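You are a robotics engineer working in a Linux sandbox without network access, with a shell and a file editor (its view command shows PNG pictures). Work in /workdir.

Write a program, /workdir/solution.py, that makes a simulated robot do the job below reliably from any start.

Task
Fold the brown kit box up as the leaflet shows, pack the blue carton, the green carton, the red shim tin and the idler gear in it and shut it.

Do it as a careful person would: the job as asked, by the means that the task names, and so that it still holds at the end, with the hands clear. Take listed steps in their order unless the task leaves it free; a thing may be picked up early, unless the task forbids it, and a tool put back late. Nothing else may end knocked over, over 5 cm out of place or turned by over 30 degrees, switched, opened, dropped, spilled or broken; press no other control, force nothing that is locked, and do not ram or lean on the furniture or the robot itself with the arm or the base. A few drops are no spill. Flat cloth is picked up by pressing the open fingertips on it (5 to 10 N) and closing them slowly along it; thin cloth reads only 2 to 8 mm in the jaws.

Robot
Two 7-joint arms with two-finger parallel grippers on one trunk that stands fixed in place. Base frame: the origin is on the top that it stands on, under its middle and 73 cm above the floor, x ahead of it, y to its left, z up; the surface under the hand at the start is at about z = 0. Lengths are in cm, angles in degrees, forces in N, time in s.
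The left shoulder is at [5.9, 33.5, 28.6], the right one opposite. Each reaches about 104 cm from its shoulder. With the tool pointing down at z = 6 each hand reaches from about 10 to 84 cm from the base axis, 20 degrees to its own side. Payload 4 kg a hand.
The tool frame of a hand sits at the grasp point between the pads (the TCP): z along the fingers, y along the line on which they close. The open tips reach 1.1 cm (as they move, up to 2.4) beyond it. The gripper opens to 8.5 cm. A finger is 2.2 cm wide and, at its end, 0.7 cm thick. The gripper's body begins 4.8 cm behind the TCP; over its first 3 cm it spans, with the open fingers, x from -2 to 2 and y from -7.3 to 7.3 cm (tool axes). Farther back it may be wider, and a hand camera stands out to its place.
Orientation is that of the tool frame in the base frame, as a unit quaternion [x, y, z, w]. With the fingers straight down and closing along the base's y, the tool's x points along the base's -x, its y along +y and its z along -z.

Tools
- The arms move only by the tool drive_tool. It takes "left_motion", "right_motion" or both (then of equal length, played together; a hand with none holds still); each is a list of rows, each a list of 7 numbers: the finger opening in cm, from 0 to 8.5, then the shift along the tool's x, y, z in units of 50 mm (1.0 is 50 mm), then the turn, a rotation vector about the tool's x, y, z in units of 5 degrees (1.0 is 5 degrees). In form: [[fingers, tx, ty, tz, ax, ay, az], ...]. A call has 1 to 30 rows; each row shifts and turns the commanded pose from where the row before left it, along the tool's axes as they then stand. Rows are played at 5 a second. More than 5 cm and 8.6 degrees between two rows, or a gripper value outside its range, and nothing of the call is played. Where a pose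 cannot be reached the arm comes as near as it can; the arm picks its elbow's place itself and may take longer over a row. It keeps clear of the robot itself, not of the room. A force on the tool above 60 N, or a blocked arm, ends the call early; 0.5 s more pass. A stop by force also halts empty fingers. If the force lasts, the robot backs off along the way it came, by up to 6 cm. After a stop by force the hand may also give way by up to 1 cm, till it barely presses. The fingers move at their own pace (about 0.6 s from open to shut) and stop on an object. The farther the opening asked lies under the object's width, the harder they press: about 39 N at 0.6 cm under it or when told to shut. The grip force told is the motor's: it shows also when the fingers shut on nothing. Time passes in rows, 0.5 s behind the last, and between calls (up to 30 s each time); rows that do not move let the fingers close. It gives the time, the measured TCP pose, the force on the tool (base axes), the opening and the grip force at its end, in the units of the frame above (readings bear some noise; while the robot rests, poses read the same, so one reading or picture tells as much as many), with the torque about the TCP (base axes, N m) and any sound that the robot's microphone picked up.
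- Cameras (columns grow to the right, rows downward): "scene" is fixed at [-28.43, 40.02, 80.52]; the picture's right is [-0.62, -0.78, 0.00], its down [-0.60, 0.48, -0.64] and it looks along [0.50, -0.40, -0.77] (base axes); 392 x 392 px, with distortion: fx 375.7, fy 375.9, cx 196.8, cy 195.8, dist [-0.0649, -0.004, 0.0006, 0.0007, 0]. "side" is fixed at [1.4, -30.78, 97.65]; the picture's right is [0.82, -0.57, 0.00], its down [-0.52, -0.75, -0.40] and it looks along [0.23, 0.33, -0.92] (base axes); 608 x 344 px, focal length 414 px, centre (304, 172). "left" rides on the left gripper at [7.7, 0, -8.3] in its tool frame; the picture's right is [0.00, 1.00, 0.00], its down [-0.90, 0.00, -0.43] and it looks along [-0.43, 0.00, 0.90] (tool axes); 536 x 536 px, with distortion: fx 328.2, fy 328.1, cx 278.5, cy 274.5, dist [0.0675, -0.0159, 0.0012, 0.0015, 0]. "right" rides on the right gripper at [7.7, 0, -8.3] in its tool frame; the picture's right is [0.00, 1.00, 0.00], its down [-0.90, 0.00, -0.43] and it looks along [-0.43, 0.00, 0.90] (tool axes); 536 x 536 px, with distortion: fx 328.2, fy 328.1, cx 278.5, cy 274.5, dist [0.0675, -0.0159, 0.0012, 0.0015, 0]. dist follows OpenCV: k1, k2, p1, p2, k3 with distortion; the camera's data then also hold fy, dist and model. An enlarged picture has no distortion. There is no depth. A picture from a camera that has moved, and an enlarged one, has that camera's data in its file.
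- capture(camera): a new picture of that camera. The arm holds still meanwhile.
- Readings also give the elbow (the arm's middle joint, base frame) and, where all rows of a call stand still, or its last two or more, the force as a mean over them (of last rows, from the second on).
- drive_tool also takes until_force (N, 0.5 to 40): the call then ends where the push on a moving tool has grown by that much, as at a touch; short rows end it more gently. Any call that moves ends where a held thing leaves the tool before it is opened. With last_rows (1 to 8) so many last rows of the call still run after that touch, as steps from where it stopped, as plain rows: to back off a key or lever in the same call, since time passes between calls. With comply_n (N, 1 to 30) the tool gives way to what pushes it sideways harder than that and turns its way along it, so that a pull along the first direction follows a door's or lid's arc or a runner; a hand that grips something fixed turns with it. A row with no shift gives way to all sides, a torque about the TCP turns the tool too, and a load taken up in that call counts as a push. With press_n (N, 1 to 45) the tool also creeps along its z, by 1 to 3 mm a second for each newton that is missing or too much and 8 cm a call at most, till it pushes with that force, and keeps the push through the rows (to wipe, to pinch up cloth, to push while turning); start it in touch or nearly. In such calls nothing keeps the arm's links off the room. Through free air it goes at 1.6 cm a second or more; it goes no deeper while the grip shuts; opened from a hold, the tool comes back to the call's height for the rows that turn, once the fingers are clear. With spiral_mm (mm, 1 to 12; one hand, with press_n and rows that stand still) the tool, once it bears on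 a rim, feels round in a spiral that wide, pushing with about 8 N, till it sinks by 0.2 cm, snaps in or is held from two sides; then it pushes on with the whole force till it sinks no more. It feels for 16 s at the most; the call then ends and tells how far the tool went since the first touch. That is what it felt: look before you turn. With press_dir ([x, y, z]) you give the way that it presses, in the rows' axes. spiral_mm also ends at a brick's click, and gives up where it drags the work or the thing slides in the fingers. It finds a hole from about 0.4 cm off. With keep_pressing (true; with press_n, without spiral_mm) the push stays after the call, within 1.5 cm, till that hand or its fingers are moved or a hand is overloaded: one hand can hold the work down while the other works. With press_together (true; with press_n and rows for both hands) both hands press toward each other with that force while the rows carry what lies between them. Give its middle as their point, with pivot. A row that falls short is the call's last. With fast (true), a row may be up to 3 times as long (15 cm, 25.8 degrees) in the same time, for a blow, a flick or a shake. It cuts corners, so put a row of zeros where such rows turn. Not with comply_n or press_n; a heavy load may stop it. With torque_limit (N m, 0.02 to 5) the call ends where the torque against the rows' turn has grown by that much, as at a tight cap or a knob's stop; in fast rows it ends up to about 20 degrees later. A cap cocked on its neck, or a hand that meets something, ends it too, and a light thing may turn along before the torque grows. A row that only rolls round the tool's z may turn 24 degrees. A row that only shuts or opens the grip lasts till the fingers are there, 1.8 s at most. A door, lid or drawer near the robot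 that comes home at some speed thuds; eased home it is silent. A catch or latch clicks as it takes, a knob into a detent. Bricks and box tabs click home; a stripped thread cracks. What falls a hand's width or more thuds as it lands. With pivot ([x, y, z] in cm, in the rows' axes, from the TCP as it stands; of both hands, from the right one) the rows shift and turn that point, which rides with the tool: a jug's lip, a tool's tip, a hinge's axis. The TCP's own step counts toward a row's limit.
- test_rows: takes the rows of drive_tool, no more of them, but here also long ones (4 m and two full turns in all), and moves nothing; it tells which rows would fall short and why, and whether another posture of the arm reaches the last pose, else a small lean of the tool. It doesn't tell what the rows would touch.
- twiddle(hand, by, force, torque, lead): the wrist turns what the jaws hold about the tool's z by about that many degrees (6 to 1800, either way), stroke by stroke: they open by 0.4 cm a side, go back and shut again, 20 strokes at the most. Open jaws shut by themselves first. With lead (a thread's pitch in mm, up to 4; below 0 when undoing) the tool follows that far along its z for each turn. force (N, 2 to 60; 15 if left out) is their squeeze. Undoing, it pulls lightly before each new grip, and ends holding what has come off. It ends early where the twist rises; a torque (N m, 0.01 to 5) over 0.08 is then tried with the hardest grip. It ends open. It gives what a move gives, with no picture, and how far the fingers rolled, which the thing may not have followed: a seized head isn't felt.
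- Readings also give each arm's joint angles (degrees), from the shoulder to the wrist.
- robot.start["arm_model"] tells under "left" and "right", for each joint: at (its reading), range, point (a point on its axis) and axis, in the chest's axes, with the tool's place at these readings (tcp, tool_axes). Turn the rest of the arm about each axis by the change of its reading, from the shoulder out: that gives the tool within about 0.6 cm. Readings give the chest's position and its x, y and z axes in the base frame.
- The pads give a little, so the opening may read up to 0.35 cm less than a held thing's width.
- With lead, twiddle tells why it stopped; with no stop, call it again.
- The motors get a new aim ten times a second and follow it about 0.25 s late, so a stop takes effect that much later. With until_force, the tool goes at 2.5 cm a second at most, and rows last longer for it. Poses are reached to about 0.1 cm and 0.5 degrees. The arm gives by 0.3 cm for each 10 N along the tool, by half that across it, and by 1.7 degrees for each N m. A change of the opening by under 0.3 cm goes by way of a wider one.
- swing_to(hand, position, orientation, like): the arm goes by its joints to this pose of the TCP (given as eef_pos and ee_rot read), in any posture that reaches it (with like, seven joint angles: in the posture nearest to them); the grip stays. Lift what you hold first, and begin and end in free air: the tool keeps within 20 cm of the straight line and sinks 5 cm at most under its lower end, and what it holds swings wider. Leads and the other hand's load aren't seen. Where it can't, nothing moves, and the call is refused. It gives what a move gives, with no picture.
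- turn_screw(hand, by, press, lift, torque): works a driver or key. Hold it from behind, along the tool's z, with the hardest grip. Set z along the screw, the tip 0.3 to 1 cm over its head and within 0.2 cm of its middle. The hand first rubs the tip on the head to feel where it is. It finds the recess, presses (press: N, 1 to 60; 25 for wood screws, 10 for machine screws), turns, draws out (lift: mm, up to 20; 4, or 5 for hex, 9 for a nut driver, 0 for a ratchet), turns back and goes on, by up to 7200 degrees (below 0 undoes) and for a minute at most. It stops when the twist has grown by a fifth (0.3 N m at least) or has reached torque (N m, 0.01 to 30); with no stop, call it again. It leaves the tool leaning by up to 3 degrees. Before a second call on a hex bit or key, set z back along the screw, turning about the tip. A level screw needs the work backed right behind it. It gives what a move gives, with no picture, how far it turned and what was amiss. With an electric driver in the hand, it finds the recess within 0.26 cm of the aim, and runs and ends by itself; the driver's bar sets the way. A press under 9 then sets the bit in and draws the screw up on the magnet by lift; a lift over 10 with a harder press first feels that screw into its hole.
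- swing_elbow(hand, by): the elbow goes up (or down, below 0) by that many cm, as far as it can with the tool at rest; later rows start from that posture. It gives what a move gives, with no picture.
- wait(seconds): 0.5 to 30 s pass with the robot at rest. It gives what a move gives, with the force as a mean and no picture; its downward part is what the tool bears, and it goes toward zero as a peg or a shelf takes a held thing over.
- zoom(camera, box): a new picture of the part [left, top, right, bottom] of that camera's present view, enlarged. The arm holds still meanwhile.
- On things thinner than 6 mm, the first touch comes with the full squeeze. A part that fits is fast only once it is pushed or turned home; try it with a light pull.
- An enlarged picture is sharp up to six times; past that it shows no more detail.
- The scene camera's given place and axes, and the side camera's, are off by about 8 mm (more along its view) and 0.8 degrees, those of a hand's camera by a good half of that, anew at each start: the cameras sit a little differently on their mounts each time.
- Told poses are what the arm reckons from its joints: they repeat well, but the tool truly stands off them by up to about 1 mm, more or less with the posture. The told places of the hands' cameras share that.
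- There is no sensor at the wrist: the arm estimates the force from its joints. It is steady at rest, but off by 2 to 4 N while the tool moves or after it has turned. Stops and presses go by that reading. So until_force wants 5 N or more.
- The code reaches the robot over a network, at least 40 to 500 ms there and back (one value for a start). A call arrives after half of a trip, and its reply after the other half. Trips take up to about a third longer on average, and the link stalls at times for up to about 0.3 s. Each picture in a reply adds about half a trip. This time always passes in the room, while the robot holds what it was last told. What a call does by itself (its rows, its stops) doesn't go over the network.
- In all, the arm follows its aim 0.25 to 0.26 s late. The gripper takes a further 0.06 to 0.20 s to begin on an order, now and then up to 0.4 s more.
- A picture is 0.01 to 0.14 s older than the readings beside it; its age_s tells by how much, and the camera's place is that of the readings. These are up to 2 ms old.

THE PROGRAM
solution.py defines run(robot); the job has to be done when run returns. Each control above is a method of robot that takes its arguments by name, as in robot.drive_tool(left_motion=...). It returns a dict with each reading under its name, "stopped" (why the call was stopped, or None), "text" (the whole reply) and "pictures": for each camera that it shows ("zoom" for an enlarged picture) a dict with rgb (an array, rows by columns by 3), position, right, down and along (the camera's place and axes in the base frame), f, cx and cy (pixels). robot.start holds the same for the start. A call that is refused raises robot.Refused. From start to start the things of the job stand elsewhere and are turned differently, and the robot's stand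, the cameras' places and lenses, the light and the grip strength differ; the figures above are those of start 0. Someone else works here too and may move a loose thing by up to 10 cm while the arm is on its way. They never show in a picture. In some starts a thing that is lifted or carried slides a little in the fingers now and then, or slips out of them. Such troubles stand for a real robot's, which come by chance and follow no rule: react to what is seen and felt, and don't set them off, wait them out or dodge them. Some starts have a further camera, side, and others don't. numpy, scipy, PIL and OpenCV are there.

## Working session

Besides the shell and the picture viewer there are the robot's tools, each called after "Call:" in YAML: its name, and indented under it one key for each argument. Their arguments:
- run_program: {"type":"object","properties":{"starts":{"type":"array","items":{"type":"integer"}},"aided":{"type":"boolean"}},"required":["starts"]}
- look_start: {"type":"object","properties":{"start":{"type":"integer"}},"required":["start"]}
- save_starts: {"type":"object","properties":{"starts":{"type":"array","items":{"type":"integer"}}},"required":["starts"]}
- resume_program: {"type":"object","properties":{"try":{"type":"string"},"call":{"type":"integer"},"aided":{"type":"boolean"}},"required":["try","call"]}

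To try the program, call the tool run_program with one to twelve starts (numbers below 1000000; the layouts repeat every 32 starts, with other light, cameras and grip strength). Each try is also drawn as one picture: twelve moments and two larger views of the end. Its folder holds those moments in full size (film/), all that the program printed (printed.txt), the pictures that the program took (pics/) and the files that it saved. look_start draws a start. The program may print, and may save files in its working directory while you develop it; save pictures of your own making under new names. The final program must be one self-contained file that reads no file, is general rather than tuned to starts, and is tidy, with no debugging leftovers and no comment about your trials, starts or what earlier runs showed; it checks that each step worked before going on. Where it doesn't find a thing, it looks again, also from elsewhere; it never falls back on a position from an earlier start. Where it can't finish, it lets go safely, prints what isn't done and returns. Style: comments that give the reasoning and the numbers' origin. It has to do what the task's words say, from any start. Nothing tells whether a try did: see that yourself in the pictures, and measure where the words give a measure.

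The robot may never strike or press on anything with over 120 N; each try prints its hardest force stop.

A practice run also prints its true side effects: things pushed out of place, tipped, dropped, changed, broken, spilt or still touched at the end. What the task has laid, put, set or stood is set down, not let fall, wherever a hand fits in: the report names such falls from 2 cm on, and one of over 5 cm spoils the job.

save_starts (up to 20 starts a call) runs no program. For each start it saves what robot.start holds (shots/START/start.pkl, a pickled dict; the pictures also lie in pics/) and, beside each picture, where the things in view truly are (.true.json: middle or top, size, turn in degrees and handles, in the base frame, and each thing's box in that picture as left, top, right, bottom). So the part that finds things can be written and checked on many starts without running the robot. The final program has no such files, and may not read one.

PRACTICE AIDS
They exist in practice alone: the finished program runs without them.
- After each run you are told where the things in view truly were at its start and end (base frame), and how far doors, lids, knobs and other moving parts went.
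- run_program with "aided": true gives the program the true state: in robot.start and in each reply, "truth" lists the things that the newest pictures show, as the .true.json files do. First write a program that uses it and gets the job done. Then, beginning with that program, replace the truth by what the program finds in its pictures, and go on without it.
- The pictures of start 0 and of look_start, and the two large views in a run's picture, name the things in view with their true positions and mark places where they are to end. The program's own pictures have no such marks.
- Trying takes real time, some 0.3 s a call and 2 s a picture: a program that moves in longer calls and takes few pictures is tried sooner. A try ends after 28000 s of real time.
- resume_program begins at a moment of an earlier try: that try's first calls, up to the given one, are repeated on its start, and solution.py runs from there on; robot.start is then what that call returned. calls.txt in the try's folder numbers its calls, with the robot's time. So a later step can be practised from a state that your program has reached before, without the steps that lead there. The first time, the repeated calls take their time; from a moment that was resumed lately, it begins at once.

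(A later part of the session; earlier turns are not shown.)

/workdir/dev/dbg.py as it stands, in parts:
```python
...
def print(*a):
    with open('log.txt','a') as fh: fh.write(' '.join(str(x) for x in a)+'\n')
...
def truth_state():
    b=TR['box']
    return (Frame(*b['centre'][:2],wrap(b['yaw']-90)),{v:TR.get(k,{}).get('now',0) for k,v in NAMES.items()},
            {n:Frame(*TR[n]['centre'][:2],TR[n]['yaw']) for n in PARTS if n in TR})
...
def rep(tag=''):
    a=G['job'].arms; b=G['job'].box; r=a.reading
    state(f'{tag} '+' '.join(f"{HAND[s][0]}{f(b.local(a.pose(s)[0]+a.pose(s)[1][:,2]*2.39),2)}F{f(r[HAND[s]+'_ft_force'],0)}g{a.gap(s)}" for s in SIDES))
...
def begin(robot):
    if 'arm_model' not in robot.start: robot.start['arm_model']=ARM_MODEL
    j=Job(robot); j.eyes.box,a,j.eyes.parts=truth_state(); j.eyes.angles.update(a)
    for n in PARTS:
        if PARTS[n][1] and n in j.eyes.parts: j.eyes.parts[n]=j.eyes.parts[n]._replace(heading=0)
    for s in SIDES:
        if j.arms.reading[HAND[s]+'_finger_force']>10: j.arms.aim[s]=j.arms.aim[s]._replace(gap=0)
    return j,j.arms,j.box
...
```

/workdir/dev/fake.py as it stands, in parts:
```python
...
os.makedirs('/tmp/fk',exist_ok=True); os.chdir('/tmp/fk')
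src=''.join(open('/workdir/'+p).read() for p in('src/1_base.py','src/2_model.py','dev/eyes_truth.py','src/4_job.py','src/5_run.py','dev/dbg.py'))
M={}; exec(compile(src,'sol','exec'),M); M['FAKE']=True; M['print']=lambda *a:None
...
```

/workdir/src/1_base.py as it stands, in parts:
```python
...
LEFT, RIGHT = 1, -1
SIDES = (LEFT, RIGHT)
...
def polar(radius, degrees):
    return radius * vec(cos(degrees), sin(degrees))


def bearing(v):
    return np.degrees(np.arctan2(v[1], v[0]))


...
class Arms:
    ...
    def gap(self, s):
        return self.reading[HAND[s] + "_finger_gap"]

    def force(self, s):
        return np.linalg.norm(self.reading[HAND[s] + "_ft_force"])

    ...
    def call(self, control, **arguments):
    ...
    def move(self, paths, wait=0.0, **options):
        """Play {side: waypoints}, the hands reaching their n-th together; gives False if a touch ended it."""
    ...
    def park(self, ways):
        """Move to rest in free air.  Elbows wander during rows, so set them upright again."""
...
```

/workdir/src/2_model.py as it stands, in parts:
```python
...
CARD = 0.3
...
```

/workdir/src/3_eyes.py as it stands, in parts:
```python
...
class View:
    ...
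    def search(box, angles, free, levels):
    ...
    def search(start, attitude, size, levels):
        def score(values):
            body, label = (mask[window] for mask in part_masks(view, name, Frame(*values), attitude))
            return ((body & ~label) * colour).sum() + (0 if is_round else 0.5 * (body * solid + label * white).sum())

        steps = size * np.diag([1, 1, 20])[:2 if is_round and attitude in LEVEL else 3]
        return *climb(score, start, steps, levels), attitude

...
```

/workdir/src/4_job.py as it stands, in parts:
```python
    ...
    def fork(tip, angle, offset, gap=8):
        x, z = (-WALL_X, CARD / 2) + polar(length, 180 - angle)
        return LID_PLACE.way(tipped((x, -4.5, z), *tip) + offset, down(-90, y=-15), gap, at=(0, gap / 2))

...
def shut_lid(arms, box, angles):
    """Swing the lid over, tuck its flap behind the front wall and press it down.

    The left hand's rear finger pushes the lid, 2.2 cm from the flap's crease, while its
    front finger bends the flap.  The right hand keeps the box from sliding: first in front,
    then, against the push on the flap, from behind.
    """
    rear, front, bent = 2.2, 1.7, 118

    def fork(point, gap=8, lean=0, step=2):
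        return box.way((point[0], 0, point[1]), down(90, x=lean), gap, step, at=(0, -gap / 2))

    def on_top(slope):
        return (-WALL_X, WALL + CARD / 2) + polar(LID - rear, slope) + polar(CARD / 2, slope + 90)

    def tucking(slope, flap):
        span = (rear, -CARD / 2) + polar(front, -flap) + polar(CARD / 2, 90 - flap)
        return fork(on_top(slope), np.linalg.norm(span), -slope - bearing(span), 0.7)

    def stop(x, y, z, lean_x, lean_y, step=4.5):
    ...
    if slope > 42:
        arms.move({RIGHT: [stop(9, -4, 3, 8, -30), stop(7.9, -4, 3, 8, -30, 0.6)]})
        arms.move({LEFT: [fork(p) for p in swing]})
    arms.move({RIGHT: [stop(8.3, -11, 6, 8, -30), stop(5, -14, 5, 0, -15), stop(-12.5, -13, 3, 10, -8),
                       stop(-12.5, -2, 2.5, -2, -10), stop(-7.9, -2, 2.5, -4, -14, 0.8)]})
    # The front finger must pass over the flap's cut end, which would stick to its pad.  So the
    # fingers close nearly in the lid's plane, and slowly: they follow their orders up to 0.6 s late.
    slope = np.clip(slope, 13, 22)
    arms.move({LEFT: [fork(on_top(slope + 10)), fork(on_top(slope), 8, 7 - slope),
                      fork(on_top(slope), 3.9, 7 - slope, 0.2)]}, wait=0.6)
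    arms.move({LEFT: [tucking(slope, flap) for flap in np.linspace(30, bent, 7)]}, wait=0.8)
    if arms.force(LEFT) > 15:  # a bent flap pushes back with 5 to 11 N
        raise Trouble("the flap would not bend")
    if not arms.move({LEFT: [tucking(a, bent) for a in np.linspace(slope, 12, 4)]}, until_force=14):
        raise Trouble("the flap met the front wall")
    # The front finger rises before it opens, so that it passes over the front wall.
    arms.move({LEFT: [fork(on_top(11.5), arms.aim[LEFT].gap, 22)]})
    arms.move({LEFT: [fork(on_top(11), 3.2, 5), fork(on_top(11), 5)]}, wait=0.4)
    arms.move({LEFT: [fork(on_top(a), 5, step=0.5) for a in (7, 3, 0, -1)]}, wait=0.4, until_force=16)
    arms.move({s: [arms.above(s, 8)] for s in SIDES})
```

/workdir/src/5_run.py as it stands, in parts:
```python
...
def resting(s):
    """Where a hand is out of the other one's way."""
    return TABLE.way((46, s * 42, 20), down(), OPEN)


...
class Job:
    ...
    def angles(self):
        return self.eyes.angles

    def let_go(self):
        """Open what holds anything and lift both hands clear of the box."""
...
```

```bash
cd /workdir && cat $(ls -d runs/* | tail -1)/log.txt
```

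```text
   LOWQ  q0.67 ERR[-0.4,-0.1,0.3] [30,-1.7,20.3] [22,72]
#4 t525  q0.67 ERR[-0.4,-0.1,0.3] [30.4,-1.6,20] front=89 top=84 inner=95 back=50 lid=48 flap=19 s+=89 fe+=90 be+=88 w+=91 s-=89 be-=87 w-=93
71.97682218677626 22.200518780488956
#5 t528   . l[-5.4,0,13.8]F[-0,0,0]g7.99 r[9.5,-10,10]F[-2,2,-3]g0.0 [30.4,-1.6,20] 
#6 t530   . r[8,-4,3]F[-0,1,-3]g0.0 [29.9,-1.6,19] 
#7 t532   . l[4.3,-0.3,11.6]F[-10,-2,23]g8.35 [30.5,-1.5,18] lid=61 be-=96 w-=91
#8 t536   . r[-7.9,-2,2.5]F[-5,2,-2]g0.0 [31.2,-1,19] back=77 lid=58 be-=89 w-=93
#9 t540   . l[4.8,-0,8.9]F[0,0,1]g3.91 [31.2,-1,19] back=84 lid=73
#10 t543   . l[3.9,-0,8]F[1,0,-0]g2.28 [31.2,-1.1,19] back=86 lid=81
#11 t545   . l[4.4,-0,6.1]F[1,0,1]g2.28 [31.1,-1.1,19] back=89 lid=88
#12 t546   . l[4.6,0,6.3]F[-0,0,1]g2.28 [31.1,-1.1,19] lid=85
#13 t548   . l[6,-0.1,6.4]F[-1,2,1]g4.99 [31.1,-1.1,19] lid=81
#14 t550   . l[6.2,-0.1,4.5]F[-1,-1,9]g5.04 [31.1,-1.1,19] lid=90 flap=7
#15 t551   . l[6.2,0.1,12.1]F[-0,-1,1]g4.99 r[-7.9,-2,10.5]F[-4,2,-2]g0.0 [31.1,-1.1,19] back=79 lid=63 flap=15
   LOWQ  q0.60 ERR[-0.5,0.3,-0.6] [30.6,-0.8,18.4] [31,68]
   LOWQ  q0.66 ERR[-0.6,0.4,-0.6] [30.5,-0.7,18.4] [29,69,87,106,71]
#23 t566 shut_lid q0.66 ERR[-0.6,0.4,-0.6] [31.1,-1.1,19] back=51 lid=51
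#24 t569   . l[-4.9,0.1,13.9]F[-0,-1,1]g7.99 r[9.5,-9.9,10]F[-3,1,-0]g0.0 [31.1,-1.1,19] 
#25 t571   . r[8,-3.9,3]F[-0,3,-2]g0.0 [30.5,-1.2,17] 
#26 t574   . l[4.3,-0.2,11.6]F[-8,-2,20]g8.33 [31.1,-1.1,16] lid=61 w+=90 w-=91
#27 t578   . r[-7.9,-2,2.5]F[-6,2,-1]g0.0 [31.9,-0.5,17] back=76 lid=59
#28 t582   . l[4.7,0,9]F[0,-0,1]g3.91 [31.9,-0.5,17] back=84 lid=73 flap=19
#29 t585   . l[3.8,-0,8.1]F[-0,-2,1]g2.35 [31.8,-0.5,17] back=86 lid=81
#30 t586   . l[4.3,0,6.2]F[0,1,-0]g2.35 [31.8,-0.5,17] back=88 lid=88
#31 t588   . l[4.4,0,6.3]F[1,-0,-0]g2.35 [31.8,-0.5,17] lid=86
#32 t589   . l[5.9,-0,6.4]F[-1,1,1]g5.04 [31.8,-0.5,17] back=86 lid=83
#33 t592   . l[6.1,-0,4.5]F[-1,1,10]g5.11 [31.8,-0.5,17] lid=91 flap=7
#34 t593   . l[6.2,0,12.1]F[2,-0,1]g5.04 r[-8,-1.9,10.5]F[-4,0,-1]g0.0 [31.8,-0.5,17] back=78 lid=63 flap=15
   LOWQ  q0.56 ERR[-0.5,-0,0.3] [31.3,-0.5,17.3] [30,71]
   LOWQ  q0.60 ERR[-0.6,0.4,-0] [31.2,-0.1,17] [34,68,88,107,93]
   LOWQ  q0.62 ERR[-0.6,0.1,1.7] [31.2,-0.4,18.7] [48,55,88,105,76]
#46 t612 shut_lid q0.62 ERR[-0.6,0.1,1.7] [31.8,-0.5,17] back=51 lid=53 fe-=90
GIVEUP the box can no longer be made out
#46 t612 end [31.8,-0.5,17] 
wall 174
```

```bash
cd /workdir && python3 - <<'E'
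p='src/4_job.py'; s=open(p).read()
s=s.replace("    rear, front, bent = 2.2, 1.7, 118\n","    rear, bent = 2.2, 118\n")
s=s.replace('''    def tucking(slope, flap):
        span = (rear, -CARD / 2) + polar(front, -flap) + polar(CARD / 2, 90 - flap)
        return fork(on_top(slope), np.linalg.norm(span), -slope - bearing(span), 0.7)
''','''    def tucking(slope, flap, step=0.7):
        front = np.interp(flap, (15, 90), (2.6, 1.7))  # with too short a lever, the lid would yield first
        span = (rear, -CARD / 2) + polar(front, -flap) + polar(CARD / 2, 90 - flap)
        return fork(on_top(slope), np.linalg.norm(span), -slope - bearing(span), step)
''')
s=s.replace('''    arms.move({LEFT: [fork(on_top(slope + 10)), fork(on_top(slope), 8, 7 - slope),
                      fork(on_top(slope), 3.9, 7 - slope, 0.2)]}, wait=0.6)
    arms.move({LEFT: [tucking(slope, flap) for flap in np.linspace(30, bent, 7)]}, wait=0.8)
''','''    arms.move({LEFT: [fork(on_top(slope + 10)), fork(on_top(slope), 8, 8 - slope), tucking(slope, 15, 0.2)]}, wait=0.6)
    arms.move({LEFT: [tucking(slope, flap) for flap in np.linspace(30, bent, 7)]}, wait=0.8)
''')
open(p,'w').write(s)
E
awk 'length>120' src/*.py
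cat > dev/x156d.py <<'E'

def experiment(robot):
    j,a,b=begin(robot)
    VERBOSE.add('shut_lid')
    j.eyes.angles.update(back=50,lid=48)
    try: shut_lid(a,b,j.angles)
    except Trouble as t: print('Trouble',t)
E
./mk dev/x156d.py
```

```text
(no output)
```

Call:
resume_program:
  try: "086_start156"
  call: 277
  aided: true

```text
start 156: the program ran to its end; ended at 547 s after 11 calls; force stops 0; side effects: kit box flap is still touched; picture: runs/094_start156/film.png
truly, at the start (base frame, cm): brown kit box middle [24.5, -0.6, 0.2], turned 56.0 degrees; blue carton middle [0.7, -17.4, 1.0], turned 55.0 degrees; brown kit box inside top [24.4, -0.5, 0.3], turned 56.0 degrees; green carton middle [13.1, -22.6, 0.9], turned -67.0 degrees; red shim tin middle [20.4, 21.4, 0.9], turned -125.0 degrees; idler gear middle [24.0, 30.1, 0.9], turned 26.0 degrees; brown kit box inner wall middle [36.2, -8.4, 0.2], turned to 0.0 degrees (shut 90.0, open 0.0); brown kit box wall top middle [34.1, -7.0, 0.2], turned to -0.0 degrees (shut 90.0, open 0.0); brown kit box front wall middle [32.1, -5.6, 0.2], turned to -0.0 degrees (shut 90.0, open 0.0); brown kit box left front ear middle [26.0, -15.1, 0.2], turned to -0.0 degrees (shut 90.0, open 0.0); brown kit box right front ear middle [38.5, 3.7, 0.2], turned to -0.0 degrees (shut 90.0, open 0.0); brown kit box right side middle [30.8, 8.8, 0.2], turned to 0.0 degrees (shut 90.0, open 0.0); brown kit box right back ear middle [23.3, 13.8, 0.2], turned to 0.0 degrees (shut 90.0, open 0.0); brown kit box left side middle [18.2, -10.0, 0.2], turned to 0.0 degrees (shut 90.0, open 0.0); brown kit box right lid wing middle [15.3, 17.9, 0.2], turned to 0.0 degrees (shut 90.0, open 0.0)
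truly, at the end (base frame, cm): brown kit box middle [31.3, -1.2, 0.2], turned 111.0 degrees; blue carton middle [27.0, 1.1, 1.3], turned -69.0 degrees; brown kit box inside top [31.2, -1.2, 0.3], turned 111.0 degrees; green carton middle [29.5, -5.9, 1.2], turned -69.0 degrees; red shim tin middle [32.3, 3.2, 1.2], turned -84.0 degrees; idler gear middle [35.2, -3.7, 1.2], turned 57.0 degrees; brown kit box lid flap middle [35.0, 0.3, 12.9], turned to 15.5 degrees (shut 90.0, open 0.0); brown kit box lid middle [28.9, -2.1, 8.3], turned to 63.0 degrees (shut 90.0, open 0.0); brown kit box wall top middle [37.5, 1.2, 4.5], turned to 84.3 degrees (shut 90.0, open 0.0); brown kit box back wall middle [24.5, -3.8, 2.3], turned to 79.1 degrees (shut 90.0, open 0.0); brown kit box left lid wing middle [33.1, -9.8, 7.2], turned to 91.6 degrees (shut 90.0, open 0.0); brown kit box left back ear middle [27.6, -9.8, 2.3], turned to 88.6 degrees (shut 90.0, open 0.0); brown kit box inner wall middle [37.1, 1.1, 2.4], turned to 94.7 degrees (shut 90.0, open 0.0); brown kit box front wall middle [37.8, 1.3, 2.3], turned to 89.3 degrees (shut 90.0, open 0.0); brown kit box right lid wing middle [26.9, 6.4, 7.2], turned to 90.8 degrees (shut 90.0, open 0.0); brown kit box right back ear middle [22.7, 2.8, 2.3], turned to 88.6 degrees (shut 90.0, open 0.0)
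truly, parts that move: brown kit box inner wall turns from 90 (shut) to 0 (open) degrees: 0 at the start, 0 to 94.7 on the way, 94.7 at the end; brown kit box wall top turns from 90 (shut) to 0 (open) degrees: -0 at the start, -0 to 84.3 on the way, 84.3 at the end; brown kit box front wall turns from 90 (shut) to 0 (open) degrees: -0 at the start, -0 to 89.4 on the way, 89.3 at the end; brown kit box left front ear turns from 90 (shut) to 0 (open) degrees: -0 at the start, -0 to -0 on the way, -0 at the end; brown kit box right front ear turns from 90 (shut) to 0 (open) degrees: -0 at the start, -0 to -0 on the way, -0 at the end; brown kit box right side turns from 90 (shut) to 0 (open) degrees: 0 at the start, 0 to 89 on the way, 89 at the end; brown kit box right back ear turns from 90 (shut) to 0 (open) degrees: 0 at the start, 0 to 89.5 on the way, 88.6 at the end; brown kit box left side turns from 90 (shut) to 0 (open) degrees: 0 at the start, 0 to 89 on the way, 89 at the end
```

```bash
cd /workdir && cat $(ls -d runs/* | tail -1)/log.txt
```

```text
#1 t524   . l[-6.2,-0,13.1]F[0,0,-1]g7.99 r[9.5,-10,10]F[-1,2,-1]g0.0 [30.4,-1.6,20] front=89 top=84 inner=95 back=50 lid=48 flap=19 s+=89 be+=88 w+=91 s-=89 be-=87 w-=93
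#2 t526   . r[8,-4,3]F[2,4,-2]g0.0 [30.3,-1.7,20] 
#3 t529   . l[4.9,-0,10.6]F[-1,0,1]g8.04 [30.2,-1.7,20] lid=63 be-=90
#4 t533   . r[-7.9,-2,2.4]F[-6,0,-4]g0.0 [31.3,-1.2,21] back=80 lid=57
#5 t536   . l[5.3,-0,8.8]F[0,1,0]g4.8 [31.4,-1.1,21] back=84 lid=73
#6 t539   . l[3.9,-0,8]F[1,-1,0]g2.33 [31.3,-1.2,21] back=86 lid=81 flap=20
#7 t541   . l[4.3,0,6.1]F[-0,1,2]g2.33 [31.3,-1.2,21] back=90 lid=88 flap=19
#8 t542   . l[4.6,0,6.2]F[-1,1,0]g2.33 [31.3,-1.2,21] lid=85
#9 t544   . l[6,-0,6.3]F[-1,0,2]g5.04 [31.3,-1.2,21] lid=81
#10 t546   . l[6.1,-0,4.5]F[-2,1,9]g5.09 [31.3,-1.2,21] back=88 lid=90 flap=7
#11 t547   . l[6.2,0,12.1]F[0,1,-0]g4.99 r[-7.9,-2,10.5]F[-4,2,-2]g0.0 [31.3,-1.2,21] back=79 lid=63 flap=16
#11 t547 end [31.3,-1.2,21] 
wall 41
```

```bash
cd /workdir && cat > dev/x156e.py <<'E'

def experiment(robot):
    j,a,b=begin(robot)
    a.aim[LEFT]=a.aim[LEFT]._replace(gap=a.gap(LEFT))
    VERBOSE.add('shut_lid'); rep('jam'); print(a.force(LEFT))
    j.let_go(); a.park({s:resting(s) for s in SIDES}); a.call('wait',seconds=4); a.call('capture',camera='scene')
    b,t,_=truth_state(); j.eyes.box=b; j.eyes.angles.update(t); rep('free')
    try: shut_lid(a,b,j.angles)
    except Trouble as t: print('Trouble',t)
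E
./mk dev/x156e.py
python3 - <<'E'
import glob,re,collections
c=collections.Counter()
for f in sorted(glob.glob('/workdir/runs/0[5-8]*/v.txt')):
    last=None;n=0
    for l in open(f):
        if ' shut_lid ' in l:
            n+=1
            if n==5: c[last]+=1; break
        m=re.search(r'flap=(-?\d+)',l)
        if m: last=int(m[1])
print(sorted(c.items(),key=str))
E
```

```text
[(39, 1), (40, 12), (41, 2), (42, 3), (44, 2), (45, 2), (50, 5), (51, 10), (53, 1)]
```

Call:
resume_program:
  try: "086_start156"
  call: 266
  aided: true

```text
start 156: the program ran to its end; ended at 545 s after 18 calls; force stops 0; side effects: none; picture: runs/095_start156/film.png
truly, at the start (base frame, cm): brown kit box middle [24.5, -0.6, 0.2], turned 56.0 degrees; blue carton middle [0.7, -17.4, 1.0], turned 55.0 degrees; brown kit box inside top [24.4, -0.5, 0.3], turned 56.0 degrees; green carton middle [13.1, -22.6, 0.9], turned -67.0 degrees; red shim tin middle [20.4, 21.4, 0.9], turned -125.0 degrees; idler gear middle [24.0, 30.1, 0.9], turned 26.0 degrees; brown kit box inner wall middle [36.2, -8.4, 0.2], turned to 0.0 degrees (shut 90.0, open 0.0); brown kit box wall top middle [34.1, -7.0, 0.2], turned to -0.0 degrees (shut 90.0, open 0.0); brown kit box front wall middle [32.1, -5.6, 0.2], turned to -0.0 degrees (shut 90.0, open 0.0); brown kit box left front ear middle [26.0, -15.1, 0.2], turned to -0.0 degrees (shut 90.0, open 0.0); brown kit box right front ear middle [38.5, 3.7, 0.2], turned to -0.0 degrees (shut 90.0, open 0.0); brown kit box right side middle [30.8, 8.8, 0.2], turned to 0.0 degrees (shut 90.0, open 0.0); brown kit box right back ear middle [23.3, 13.8, 0.2], turned to 0.0 degrees (shut 90.0, open 0.0); brown kit box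 left side middle [18.2, -10.0, 0.2], turned to 0.0 degrees (shut 90.0, open 0.0); brown kit box right lid wing middle [15.3, 17.9, 0.2], turned to 0.0 degrees (shut 90.0, open 0.0)
truly, at the end (base frame, cm): brown kit box middle [32.4, -0.5, 0.2], turned 113.0 degrees; brown kit box wall top middle [38.5, 2.1, 4.5], turned to 84.2 degrees (shut 90.0, open 0.0); brown kit box back wall middle [25.9, -3.2, 2.3], turned to 87.1 degrees (shut 90.0, open 0.0); brown kit box left back ear middle [28.9, -9.3, 2.3], turned to 89.4 degrees (shut 90.0, open 0.0); brown kit box lid middle [31.7, -0.8, 4.3], turned to 93.9 degrees (shut 90.0, open 0.0); brown kit box lid flap middle [37.7, 1.7, 2.5], turned to 85.6 degrees (shut 90.0, open 0.0); brown kit box inner wall middle [38.1, 1.9, 2.4], turned to 94.8 degrees (shut 90.0, open 0.0); brown kit box front wall middle [38.8, 2.2, 2.3], turned to 89.3 degrees (shut 90.0, open 0.0); brown kit box right front ear middle [35.9, 8.0, 2.3], turned to 89.5 degrees (shut 90.0, open 0.0); brown kit box right back ear middle [23.7, 3.2, 2.3], turned to 89.4 degrees (shut 90.0, open 0.0); brown kit box left lid wing middle [35.3, -8.6, 2.7], turned to 94.1 degrees (shut 90.0, open 0.0); brown kit box left side middle [35.9, -9.0, 2.3], turned to 89.3 degrees (shut 90.0, open 0.0); brown kit box right lid wing middle [28.6, 7.3, 2.7], turned to 92.5 degrees (shut 90.0, open 0.0); brown kit box right side middle [28.8, 8.0, 2.3], turned to 89.3 degrees (shut 90.0, open 0.0)
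truly, parts that move: brown kit box inner wall turns from 90 (shut) to 0 (open) degrees: 0 at the start, 0 to 94.8 on the way, 94.8 at the end; brown kit box wall top turns from 90 (shut) to 0 (open) degrees: -0 at the start, -0 to 84.3 on the way, 84.2 at the end; brown kit box front wall turns from 90 (shut) to 0 (open) degrees: -0 at the start, -0 to 89.4 on the way, 89.3 at the end; brown kit box left front ear turns from 90 (shut) to 0 (open) degrees: -0 at the start, -0 to -0 on the way, -0 at the end; brown kit box right front ear turns from 90 (shut) to 0 (open) degrees: -0 at the start, -0 to 89.5 on the way, 89.5 at the end; brown kit box right side turns from 90 (shut) to 0 (open) degrees: 0 at the start, 0 to 89.3 on the way, 89.3 at the end; brown kit box right back ear turns from 90 (shut) to 0 (open) degrees: 0 at the start, 0 to 90 on the way, 89.4 at the end; brown kit box left side turns from 90 (shut) to 0 (open) degrees: 0 at the start, 0 to 89.3 on the way, 89.3 at the end
```

```bash
cd /workdir && cat $(ls -d runs/* | tail -1)/log.txt
```

```text
#0 t0 jam l[6.11,0.03,8.63]F[21,11,10]g2.81 r[-8.67,-2.14,2.45]F[-19,-4,2]g0.0 [30.2,-1.6,20] front=89 top=84 inner=95 back=84 lid=73 flap=39 fe+=90 be+=89 w+=93 s-=89 be-=89 w-=94
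25.491174943497604
   STOP 2 stopped in row 3 (left hand): the held thing left the tool
#7 t519 free l[29.22,34.43,18.52]F[-1,-0,-1]g8.28 r[-2.08,-43.49,18.71]F[-3,2,-0]g8.47 [31.7,-0.9,22] back=56 lid=42 flap=44 s+=89 be-=87
#8 t523   . l[-6.1,0,13.2]F[-0,-1,-1]g8.28 r[9.6,-10,10.1]F[-4,2,-2]g0.0 [31.7,-0.9,22] back=48
#9 t524   . r[8.1,-4,3]F[2,3,-4]g0.0 [31.6,-0.9,22] 
#10 t527   . l[4.7,0,10.4]F[-2,-0,0]g8.28 [31.6,-0.9,22] back=81 lid=58
#11 t531   . r[-7.7,-2,2.5]F[-4,1,-1]g0.0 [32.5,-0.5,23] back=85 lid=50 be-=89
#12 t534   . l[5.1,-0,8.7]F[-1,1,1]g4.85 [32.4,-0.5,23] back=90 lid=66
#13 t537   . l[4.2,-0,8.1]F[5,4,2]g2.33 [32.2,-0.6,22] back=84 lid=74 flap=104
#14 t539   . l[4.6,-0,6.1]F[6,1,0]g2.33 [32.1,-0.7,22] back=86 lid=82 flap=108
#15 t540   . l[4.7,-0,6.2]F[4,2,2]g2.4 [32.1,-0.7,22] flap=97
#16 t542   . l[5.8,-0,6.3]F[-1,0,3]g5.04 [32.4,-0.5,23] flap=91
#17 t544   . l[6,-0,4]F[2,-1,2]g4.99 [32.4,-0.5,23] lid=94 flap=86
#18 t545   . l[6,0,12]F[0,-1,-0]g4.99 r[-7.8,-2,10.5]F[-4,3,-2]g0.0 [32.4,-0.5,23] 
#18 t545 end [32.4,-0.5,23] 
wall 78
```

```bash
cd /workdir && ./mk final && cp solution.py final_096.py && cp -r src src_096 && awk 'length>120' solution.py; sed -n '/^def shut_lid/,/^# ----/p' solution.py | head -60
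```

```text
def shut_lid(arms, box, angles):
    """Swing the lid over, tuck its flap behind the front wall and press it down.

    The left hand's rear finger pushes the lid, 2.2 cm from the flap's crease, while its
    front finger bends the flap.  The right hand keeps the box from sliding: first in front,
    then, against the push on the flap, from behind.
    """
    rear, bent = 2.2, 118

    def fork(point, gap=8, lean=0, step=2):
        return box.way((point[0], 0, point[1]), down(90, x=lean), gap, step, at=(0, -gap / 2))

    def on_top(slope):
        return (-WALL_X, WALL + CARD / 2) + polar(LID - rear, slope) + polar(CARD / 2, slope + 90)

    def tucking(slope, flap, step=0.7):
        front = np.interp(flap, (15, 90), (2.6, 1.7))  # with too short a lever, the lid would yield first
        span = (rear, -CARD / 2) + polar(front, -flap) + polar(CARD / 2, 90 - flap)
        return fork(on_top(slope), np.linalg.norm(span), -slope - bearing(span), step)

    def stop(x, y, z, lean_x, lean_y, step=4.5):
        return box.way((x, y, z), down(-90, x=lean_x, y=lean_y), step=step)

    slope, lid = lid_slope(angles), np.clip(angles["lid"], 0, 50)
    if slope > 90:
        swing = [lid_points(back, lid, 0)[0] - (CARD / 2, rear) for back in np.linspace(angles["back"], 90 - lid, 6)]
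    else:
        swing = [lid_points(angles["back"], angles["lid"], 0)[0] - polar(rear, slope)]
    start = swing[0] + polar(2, min(slope, 90) + 90)
    swing += [on_top(a) for a in np.linspace(80 - 0.7 * lid, 42, 5) if a < slope]
    arms.move({LEFT: [fork((max(start[0], -8), 22), step=4.5), fork(start + (0, 9), step=4.5), fork(start, step=4.5)],
               RIGHT: [stop(9.5, -10, 10, 8, -30)]})
    if slope > 42:
        arms.move({RIGHT: [stop(9, -4, 3, 8, -30), stop(7.9, -4, 3, 8, -30, 0.6)]})
        arms.move({LEFT: [fork(p) for p in swing]})
    arms.move({RIGHT: [stop(8.3, -11, 6, 8, -30), stop(5, -14, 5, 0, -15), stop(-12.5, -13, 3, 10, -8),
                       stop(-12.5, -2, 2.5, -2, -10), stop(-7.9, -2, 2.5, -4, -14, 0.8)]})
    # The front finger must pass over the flap's cut end, which would stick to its pad.  So the
    # fingers close nearly in the lid's plane, and slowly: they follow their orders up to 0.6 s late.
    slope = np.clip(slope, 13, 22)
    arms.move({LEFT: [fork(on_top(slope + 10)), fork(on_top(slope), 8, 8 - slope), tucking(slope, 15, 0.2)]}, wait=0.6)
    arms.move({LEFT: [tucking(slope, flap) for flap in np.linspace(30, bent, 7)]}, wait=0.8)
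    if arms.force(LEFT) > 15:  # a bent flap pushes back with 5 to 11 N
        raise Trouble("the flap would not bend")
    if not arms.move({LEFT: [tucking(a, bent) for a in np.linspace(slope, 12, 4)]}, until_force=14):
        raise Trouble("the flap met the front wall")
    # The front finger rises before it opens, so that it passes over the front wall.
    arms.move({LEFT: [fork(on_top(11.5), arms.aim[LEFT].gap, 22)]})
    arms.move({LEFT: [fork(on_top(11), 3.2, 5), fork(on_top(11), 5)]}, wait=0.4)
    arms.move({LEFT: [fork(on_top(a), 5, step=0.5) for a in (7, 3, 0, -1)]}, wait=0.4, until_force=16)
    arms.move({s: [arms.above(s, 8)] for s in SIDES})


# ---------------------------------------------------------------- the job
```

Call:
run_program:
  starts: [161,162,163,164,165,166,167,168,169,170,171,172]

```text
start 161: the program ran to its end; ended at 558 s after 288 calls; force stops 0; side effects: none; picture: runs/096_start161/film.png
truly, at the start (base frame, cm): brown kit box middle [23.2, 0.2, 0.2], turned 83.0 degrees; blue carton middle [32.2, -21.8, 1.0], turned -76.0 degrees; brown kit box inside top [23.1, 0.3, 0.3], turned 83.0 degrees; green carton middle [21.0, -35.4, 0.9], turned 38.0 degrees; red shim tin middle [32.6, 23.2, 0.9], turned -24.0 degrees; idler gear middle [24.2, 24.5, 0.9], turned -17.0 degrees; brown kit box right front ear middle [33.8, 10.3, 0.2], turned to -0.0 degrees (shut 90.0, open 0.0); brown kit box left front ear middle [31.1, -12.1, 0.2], turned to -0.0 degrees (shut 90.0, open 0.0); brown kit box right side middle [24.6, 11.5, 0.2], turned to 0.0 degrees (shut 90.0, open 0.0); brown kit box inner wall middle [37.1, -1.5, 0.2], turned to 0.0 degrees (shut 90.0, open 0.0); brown kit box wall top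 middle [34.7, -1.2, 0.2], turned to -0.0 degrees (shut 90.0, open 0.0); brown kit box front wall middle [32.2, -0.9, 0.2], turned to -0.0 degrees (shut 90.0, open 0.0); brown kit box left side middle [21.8, -11.0, 0.2], turned to 0.0 degrees (shut 90.0, open 0.0); brown kit box right back ear middle [15.7, 12.6, 0.2], turned to 0.0 degrees (shut 90.0, open 0.0)
truly, at the end (base frame, cm): brown kit box middle [30.8, -1.2, 0.2], turned 109.0 degrees; blue carton middle [34.3, -3.7, 1.3], turned -71.0 degrees; brown kit box inside top [30.6, -1.2, 0.3], turned 109.0 degrees; green carton middle [28.6, -5.8, 1.2], turned 19.0 degrees; red shim tin middle [31.8, 3.0, 1.2], turned 9.0 degrees; idler gear middle [26.5, 1.3, 1.2], turned 11.0 degrees; brown kit box right front ear middle [34.8, 7.1, 2.3], turned to 89.5 degrees (shut 90.0, open 0.0); brown kit box left side middle [33.8, -9.8, 2.3], turned to 89.6 degrees (shut 90.0, open 0.0); brown kit box left lid wing middle [33.1, -9.4, 2.6], turned to 95.5 degrees (shut 90.0, open 0.0); brown kit box wall top middle [37.0, 1.0, 4.5], turned to 85.3 degrees (shut 90.0, open 0.0); brown kit box left front ear middle [39.1, -5.1, 2.3], turned to 89.5 degrees (shut 90.0, open 0.0); brown kit box front wall middle [37.3, 1.1, 2.3], turned to 89.3 degrees (shut 90.0, open 0.0); brown kit box right side middle [27.7, 7.5, 2.3], turned to 89.6 degrees (shut 90.0, open 0.0); brown kit box inner wall middle [36.6, 0.9, 2.4], turned to 93.7 degrees (shut 90.0, open 0.0); brown kit box right lid wing middle [27.4, 6.7, 2.6], turned to 95.0 degrees (shut 90.0, open 0.0); brown kit box lid flap middle [36.2, 0.7, 2.2], turned to 84.4 degrees (shut 90.0, open 0.0)
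truly, parts that move: brown kit box right front ear turns from 90 (shut) to 0 (open) degrees: -0 at the start, -70.3 to 162.1 on the way, 89.5 at the end; brown kit box left front ear turns from 90 (shut) to 0 (open) degrees: -0 at the start, -68.5 to 158.4 on the way, 89.5 at the end; brown kit box right side turns from 90 (shut) to 0 (open) degrees: 0 at the start, 0 to 158.2 on the way, 89.6 at the end; brown kit box inner wall turns from 90 (shut) to 0 (open) degrees: 0 at the start, 0 to 108.7 on the way, 93.7 at the end; brown kit box wall top turns from 90 (shut) to 0 (open) degrees: -0 at the start, -0 to 91.8 on the way, 85.3 at the end; brown kit box front wall turns from 90 (shut) to 0 (open) degrees: -0 at the start, -0.1 to 90.6 on the way, 89.3 at the end; brown kit box left side turns from 90 (shut) to 0 (open) degrees: 0 at the start, 0 to 157.7 on the way, 89.6 at the end; brown kit box right back ear turns from 90 (shut) to 0 (open) degrees: 0 at the start, -70.3 to 163.2 on the way, 89.5 at the end
Trouble while trying to pack the parts: the red shim tin is not squarely in the fingers
The box is folded, packed and shut.

start 162: the program ran to its end; ended at 527 s after 276 calls; force stops 0; side effects: none; picture: runs/096_start162/film.png
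truly, at the start (base frame, cm): brown kit box middle [22.3, 0.8, 0.2], turned 56.0 degrees; blue carton middle [3.8, -17.4, 1.0], turned -28.0 degrees; brown kit box inside top [22.2, 0.9, 0.3], turned 56.0 degrees; green carton middle [30.6, -24.2, 0.9], turned -129.0 degrees; red shim tin middle [26.6, 31.8, 0.9], turned 59.0 degrees; idler gear middle [32.9, 23.0, 0.9], turned 106.0 degrees; brown kit box inner wall middle [33.9, -7.1, 0.2], turned to 0.0 degrees (shut 90.0, open 0.0); brown kit box wall top middle [31.9, -5.7, 0.2], turned to -0.0 degrees (shut 90.0, open 0.0); brown kit box front wall middle [29.8, -4.3, 0.2], turned to -0.0 degrees (shut 90.0, open 0.0); brown kit box left front ear middle [23.6, -13.8, 0.2], turned to -0.0 degrees (shut 90.0, open 0.0); brown kit box right front ear middle [36.4, 4.9, 0.2], turned to -0.0 degrees (shut 90.0, open 0.0); brown kit box left side middle [16.0, -8.6, 0.2], turned to 0.0 degrees (shut 90.0, open 0.0); brown kit box right side middle [28.7, 10.1, 0.2], turned to 0.0 degrees (shut 90.0, open 0.0); brown kit box back wall middle [14.8, 5.9, 0.2], turned to -0.0 degrees (shut 90.0, open 0.0)
truly, at the end (base frame, cm): brown kit box middle [31.2, -1.3, 0.2], turned 110.0 degrees; blue carton middle [29.5, -5.7, 1.3], turned -160.0 degrees; brown kit box inside top [31.1, -1.4, 0.3], turned 110.0 degrees; green carton middle [34.7, -3.9, 1.2], turned -160.0 degrees; red shim tin middle [26.8, 1.1, 1.2], turned 77.0 degrees; idler gear middle [32.5, 3.2, 1.2], turned 135.0 degrees; brown kit box left lid wing middle [33.7, -9.6, 2.7], turned to 93.8 degrees (shut 90.0, open 0.0); brown kit box left side middle [34.4, -9.9, 2.3], turned to 89.3 degrees (shut 90.0, open 0.0); brown kit box right front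 ear middle [35.2, 7.0, 2.3], turned to 89.5 degrees (shut 90.0, open 0.0); brown kit box wall top middle [37.5, 0.9, 4.5], turned to 86.1 degrees (shut 90.0, open 0.0); brown kit box left front ear middle [39.6, -5.1, 2.3], turned to 89.5 degrees (shut 90.0, open 0.0); brown kit box front wall middle [37.8, 1.1, 2.3], turned to 89.3 degrees (shut 90.0, open 0.0); brown kit box inner wall middle [37.1, 0.8, 2.4], turned to 92.9 degrees (shut 90.0, open 0.0); brown kit box lid flap middle [36.7, 0.7, 2.5], turned to 85.5 degrees (shut 90.0, open 0.0); brown kit box right lid wing middle [27.9, 6.6, 2.7], turned to 94.1 degrees (shut 90.0, open 0.0); brown kit box right side middle [28.1, 7.3, 2.3], turned to 89.3 degrees (shut 90.0, open 0.0)
truly, parts that move: brown kit box inner wall turns from 90 (shut) to 0 (open) degrees: 0 at the start, 0 to 109 on the way, 92.9 at the end; brown kit box wall top turns from 90 (shut) to 0 (open) degrees: -0 at the start, -0 to 98.3 on the way, 86.1 at the end; brown kit box front wall turns from 90 (shut) to 0 (open) degrees: -0 at the start, -0 to 90.7 on the way, 89.3 at the end; brown kit box left front ear turns from 90 (shut) to 0 (open) degrees: -0 at the start, -69 to 157.7 on the way, 89.5 at the end; brown kit box right front ear turns from 90 (shut) to 0 (open) degrees: -0 at the start, -67 to 161 on the way, 89.5 at the end; brown kit box left side turns from 90 (shut) to 0 (open) degrees: 0 at the start, 0 to 157.8 on the way, 89.3 at the end; brown kit box right side turns from 90 (shut) to 0 (open) degrees: 0 at the start, -0.1 to 157.3 on the way, 89.3 at the end; brown kit box back wall turns from 90 (shut) to 0 (open) degrees: -0 at the start, -0.7 to 90.6 on the way, 87.1 at the end
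The box is folded, packed and shut.

start 163: the program ran to its end; ended at 740 s after 355 calls; force stops 0; side effects: none; picture: runs/096_start163/film.png
truly, at the start (base frame, cm): brown kit box middle [16.4, 1.2, 0.2], turned -88.0 degrees; blue carton middle [17.6, 28.1, 1.0], turned -168.0 degrees; brown kit box inside top [16.6, 1.2, 0.3], turned -88.0 degrees; green carton middle [32.5, 18.8, 0.9], turned -95.0 degrees; red shim tin middle [17.3, -27.6, 0.9], turned -1.0 degrees; idler gear middle [23.3, -14.8, 0.9], turned -122.0 degrees; leaflet middle [53.4, 1.8, 13.3], turned -88.0 degrees; brown kit box right lid wing middle [34.7, -8.3, 0.2], turned to 0.0 degrees (shut 90.0, open 0.0); brown kit box left lid wing middle [33.9, 12.3, 0.2], turned to 0.0 degrees (shut 90.0, open 0.0); brown kit box lid flap middle [42.1, 2.3, 0.2], turned to -0.0 degrees (shut 90.0, open 0.0); brown kit box lid middle [34.0, 1.9, 0.2], turned to 0.0 degrees (shut 90.0, open 0.0); brown kit box right back ear middle [25.9, -9.7, 0.2], turned to 0.0 degrees (shut 90.0, open 0.0); brown kit box left back ear middle [25.0, 12.9, 0.2], turned to 0.0 degrees (shut 90.0, open 0.0); brown kit box back wall middle [25.5, 1.6, 0.2], turned to 0.0 degrees (shut 90.0, open 0.0); brown kit box right side middle [16.9, -10.1, 0.2], turned to 0.0 degrees (shut 90.0, open 0.0); brown kit box left side middle [16.0, 12.5, 0.2], turned to 0.0 degrees (shut 90.0, open 0.0)
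truly, at the end (base frame, cm): brown kit box middle [30.9, -1.2, 0.2], turned 110.0 degrees; blue carton middle [26.6, 1.2, 1.3], turned -161.0 degrees; brown kit box inside top [30.7, -1.3, 0.3], turned 110.0 degrees; green carton middle [31.9, 3.1, 1.2], turned -70.0 degrees; red shim tin middle [29.0, -6.0, 1.2], turned 8.0 degrees; idler gear middle [34.3, -3.8, 1.2], turned -133.0 degrees; brown kit box right front ear middle [34.9, 7.0, 2.3], turned to 89.5 degrees (shut 90.0, open 0.0); brown kit box left lid wing middle [33.3, -9.5, 2.6], turned to 95.3 degrees (shut 90.0, open 0.0); brown kit box left side middle [34.0, -9.9, 2.3], turned to 89.6 degrees (shut 90.0, open 0.0); brown kit box wall top middle [37.1, 1.0, 4.5], turned to 86.8 degrees (shut 90.0, open 0.0); brown kit box left front ear middle [39.3, -5.1, 2.3], turned to 89.5 degrees (shut 90.0, open 0.0); brown kit box front wall middle [37.4, 1.1, 2.3], turned to 89.3 degrees (shut 90.0, open 0.0); brown kit box inner wall middle [36.7, 0.8, 2.4], turned to 92.3 degrees (shut 90.0, open 0.0); leaflet middle [53.5, 1.8, 13.3], turned -88.0 degrees; brown kit box right side middle [27.8, 7.4, 2.3], turned to 89.8 degrees (shut 90.0, open 0.0); brown kit box right lid wing middle [27.6, 6.6, 2.6], turned to 95.5 degrees (shut 90.0, open 0.0)
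truly, parts that move: brown kit box right lid wing turns from 90 (shut) to 0 (open) degrees: 0 at the start, -0.9 to 172 on the way, 95.5 at the end; brown kit box left lid wing turns from 90 (shut) to 0 (open) degrees: 0 at the start, -0.3 to 172 on the way, 95.3 at the end; brown kit box lid flap turns from 90 (shut) to 0 (open) degrees: -0 at the start, -2.8 to 102.3 on the way, 84.9 at the end; brown kit box lid turns from 90 (shut) to 0 (open) degrees: 0 at the start, -0.3 to 94.6 on the way, 94.6 at the end; brown kit box right back ear turns from 90 (shut) to 0 (open) degrees: 0 at the start, -70.1 to 164.5 on the way, 89.3 at the end; brown kit box left back ear turns from 90 (shut) to 0 (open) degrees: 0 at the start, -69.9 to 164.5 on the way, 89.3 at the end; brown kit box back wall turns from 90 (shut) to 0 (open) degrees: 0 at the start, -0.5 to 90.6 on the way, 87.2 at the end; brown kit box right side turns from 90 (shut) to 0 (open) degrees: 0 at the start, -0.1 to 158.2 on the way, 89.8 at the end
The box is folded, packed and shut.

start 164: the program ran to its end; ended at 546 s after 273 calls; force stops 0; side effects: none; picture: runs/096_start164/film.png
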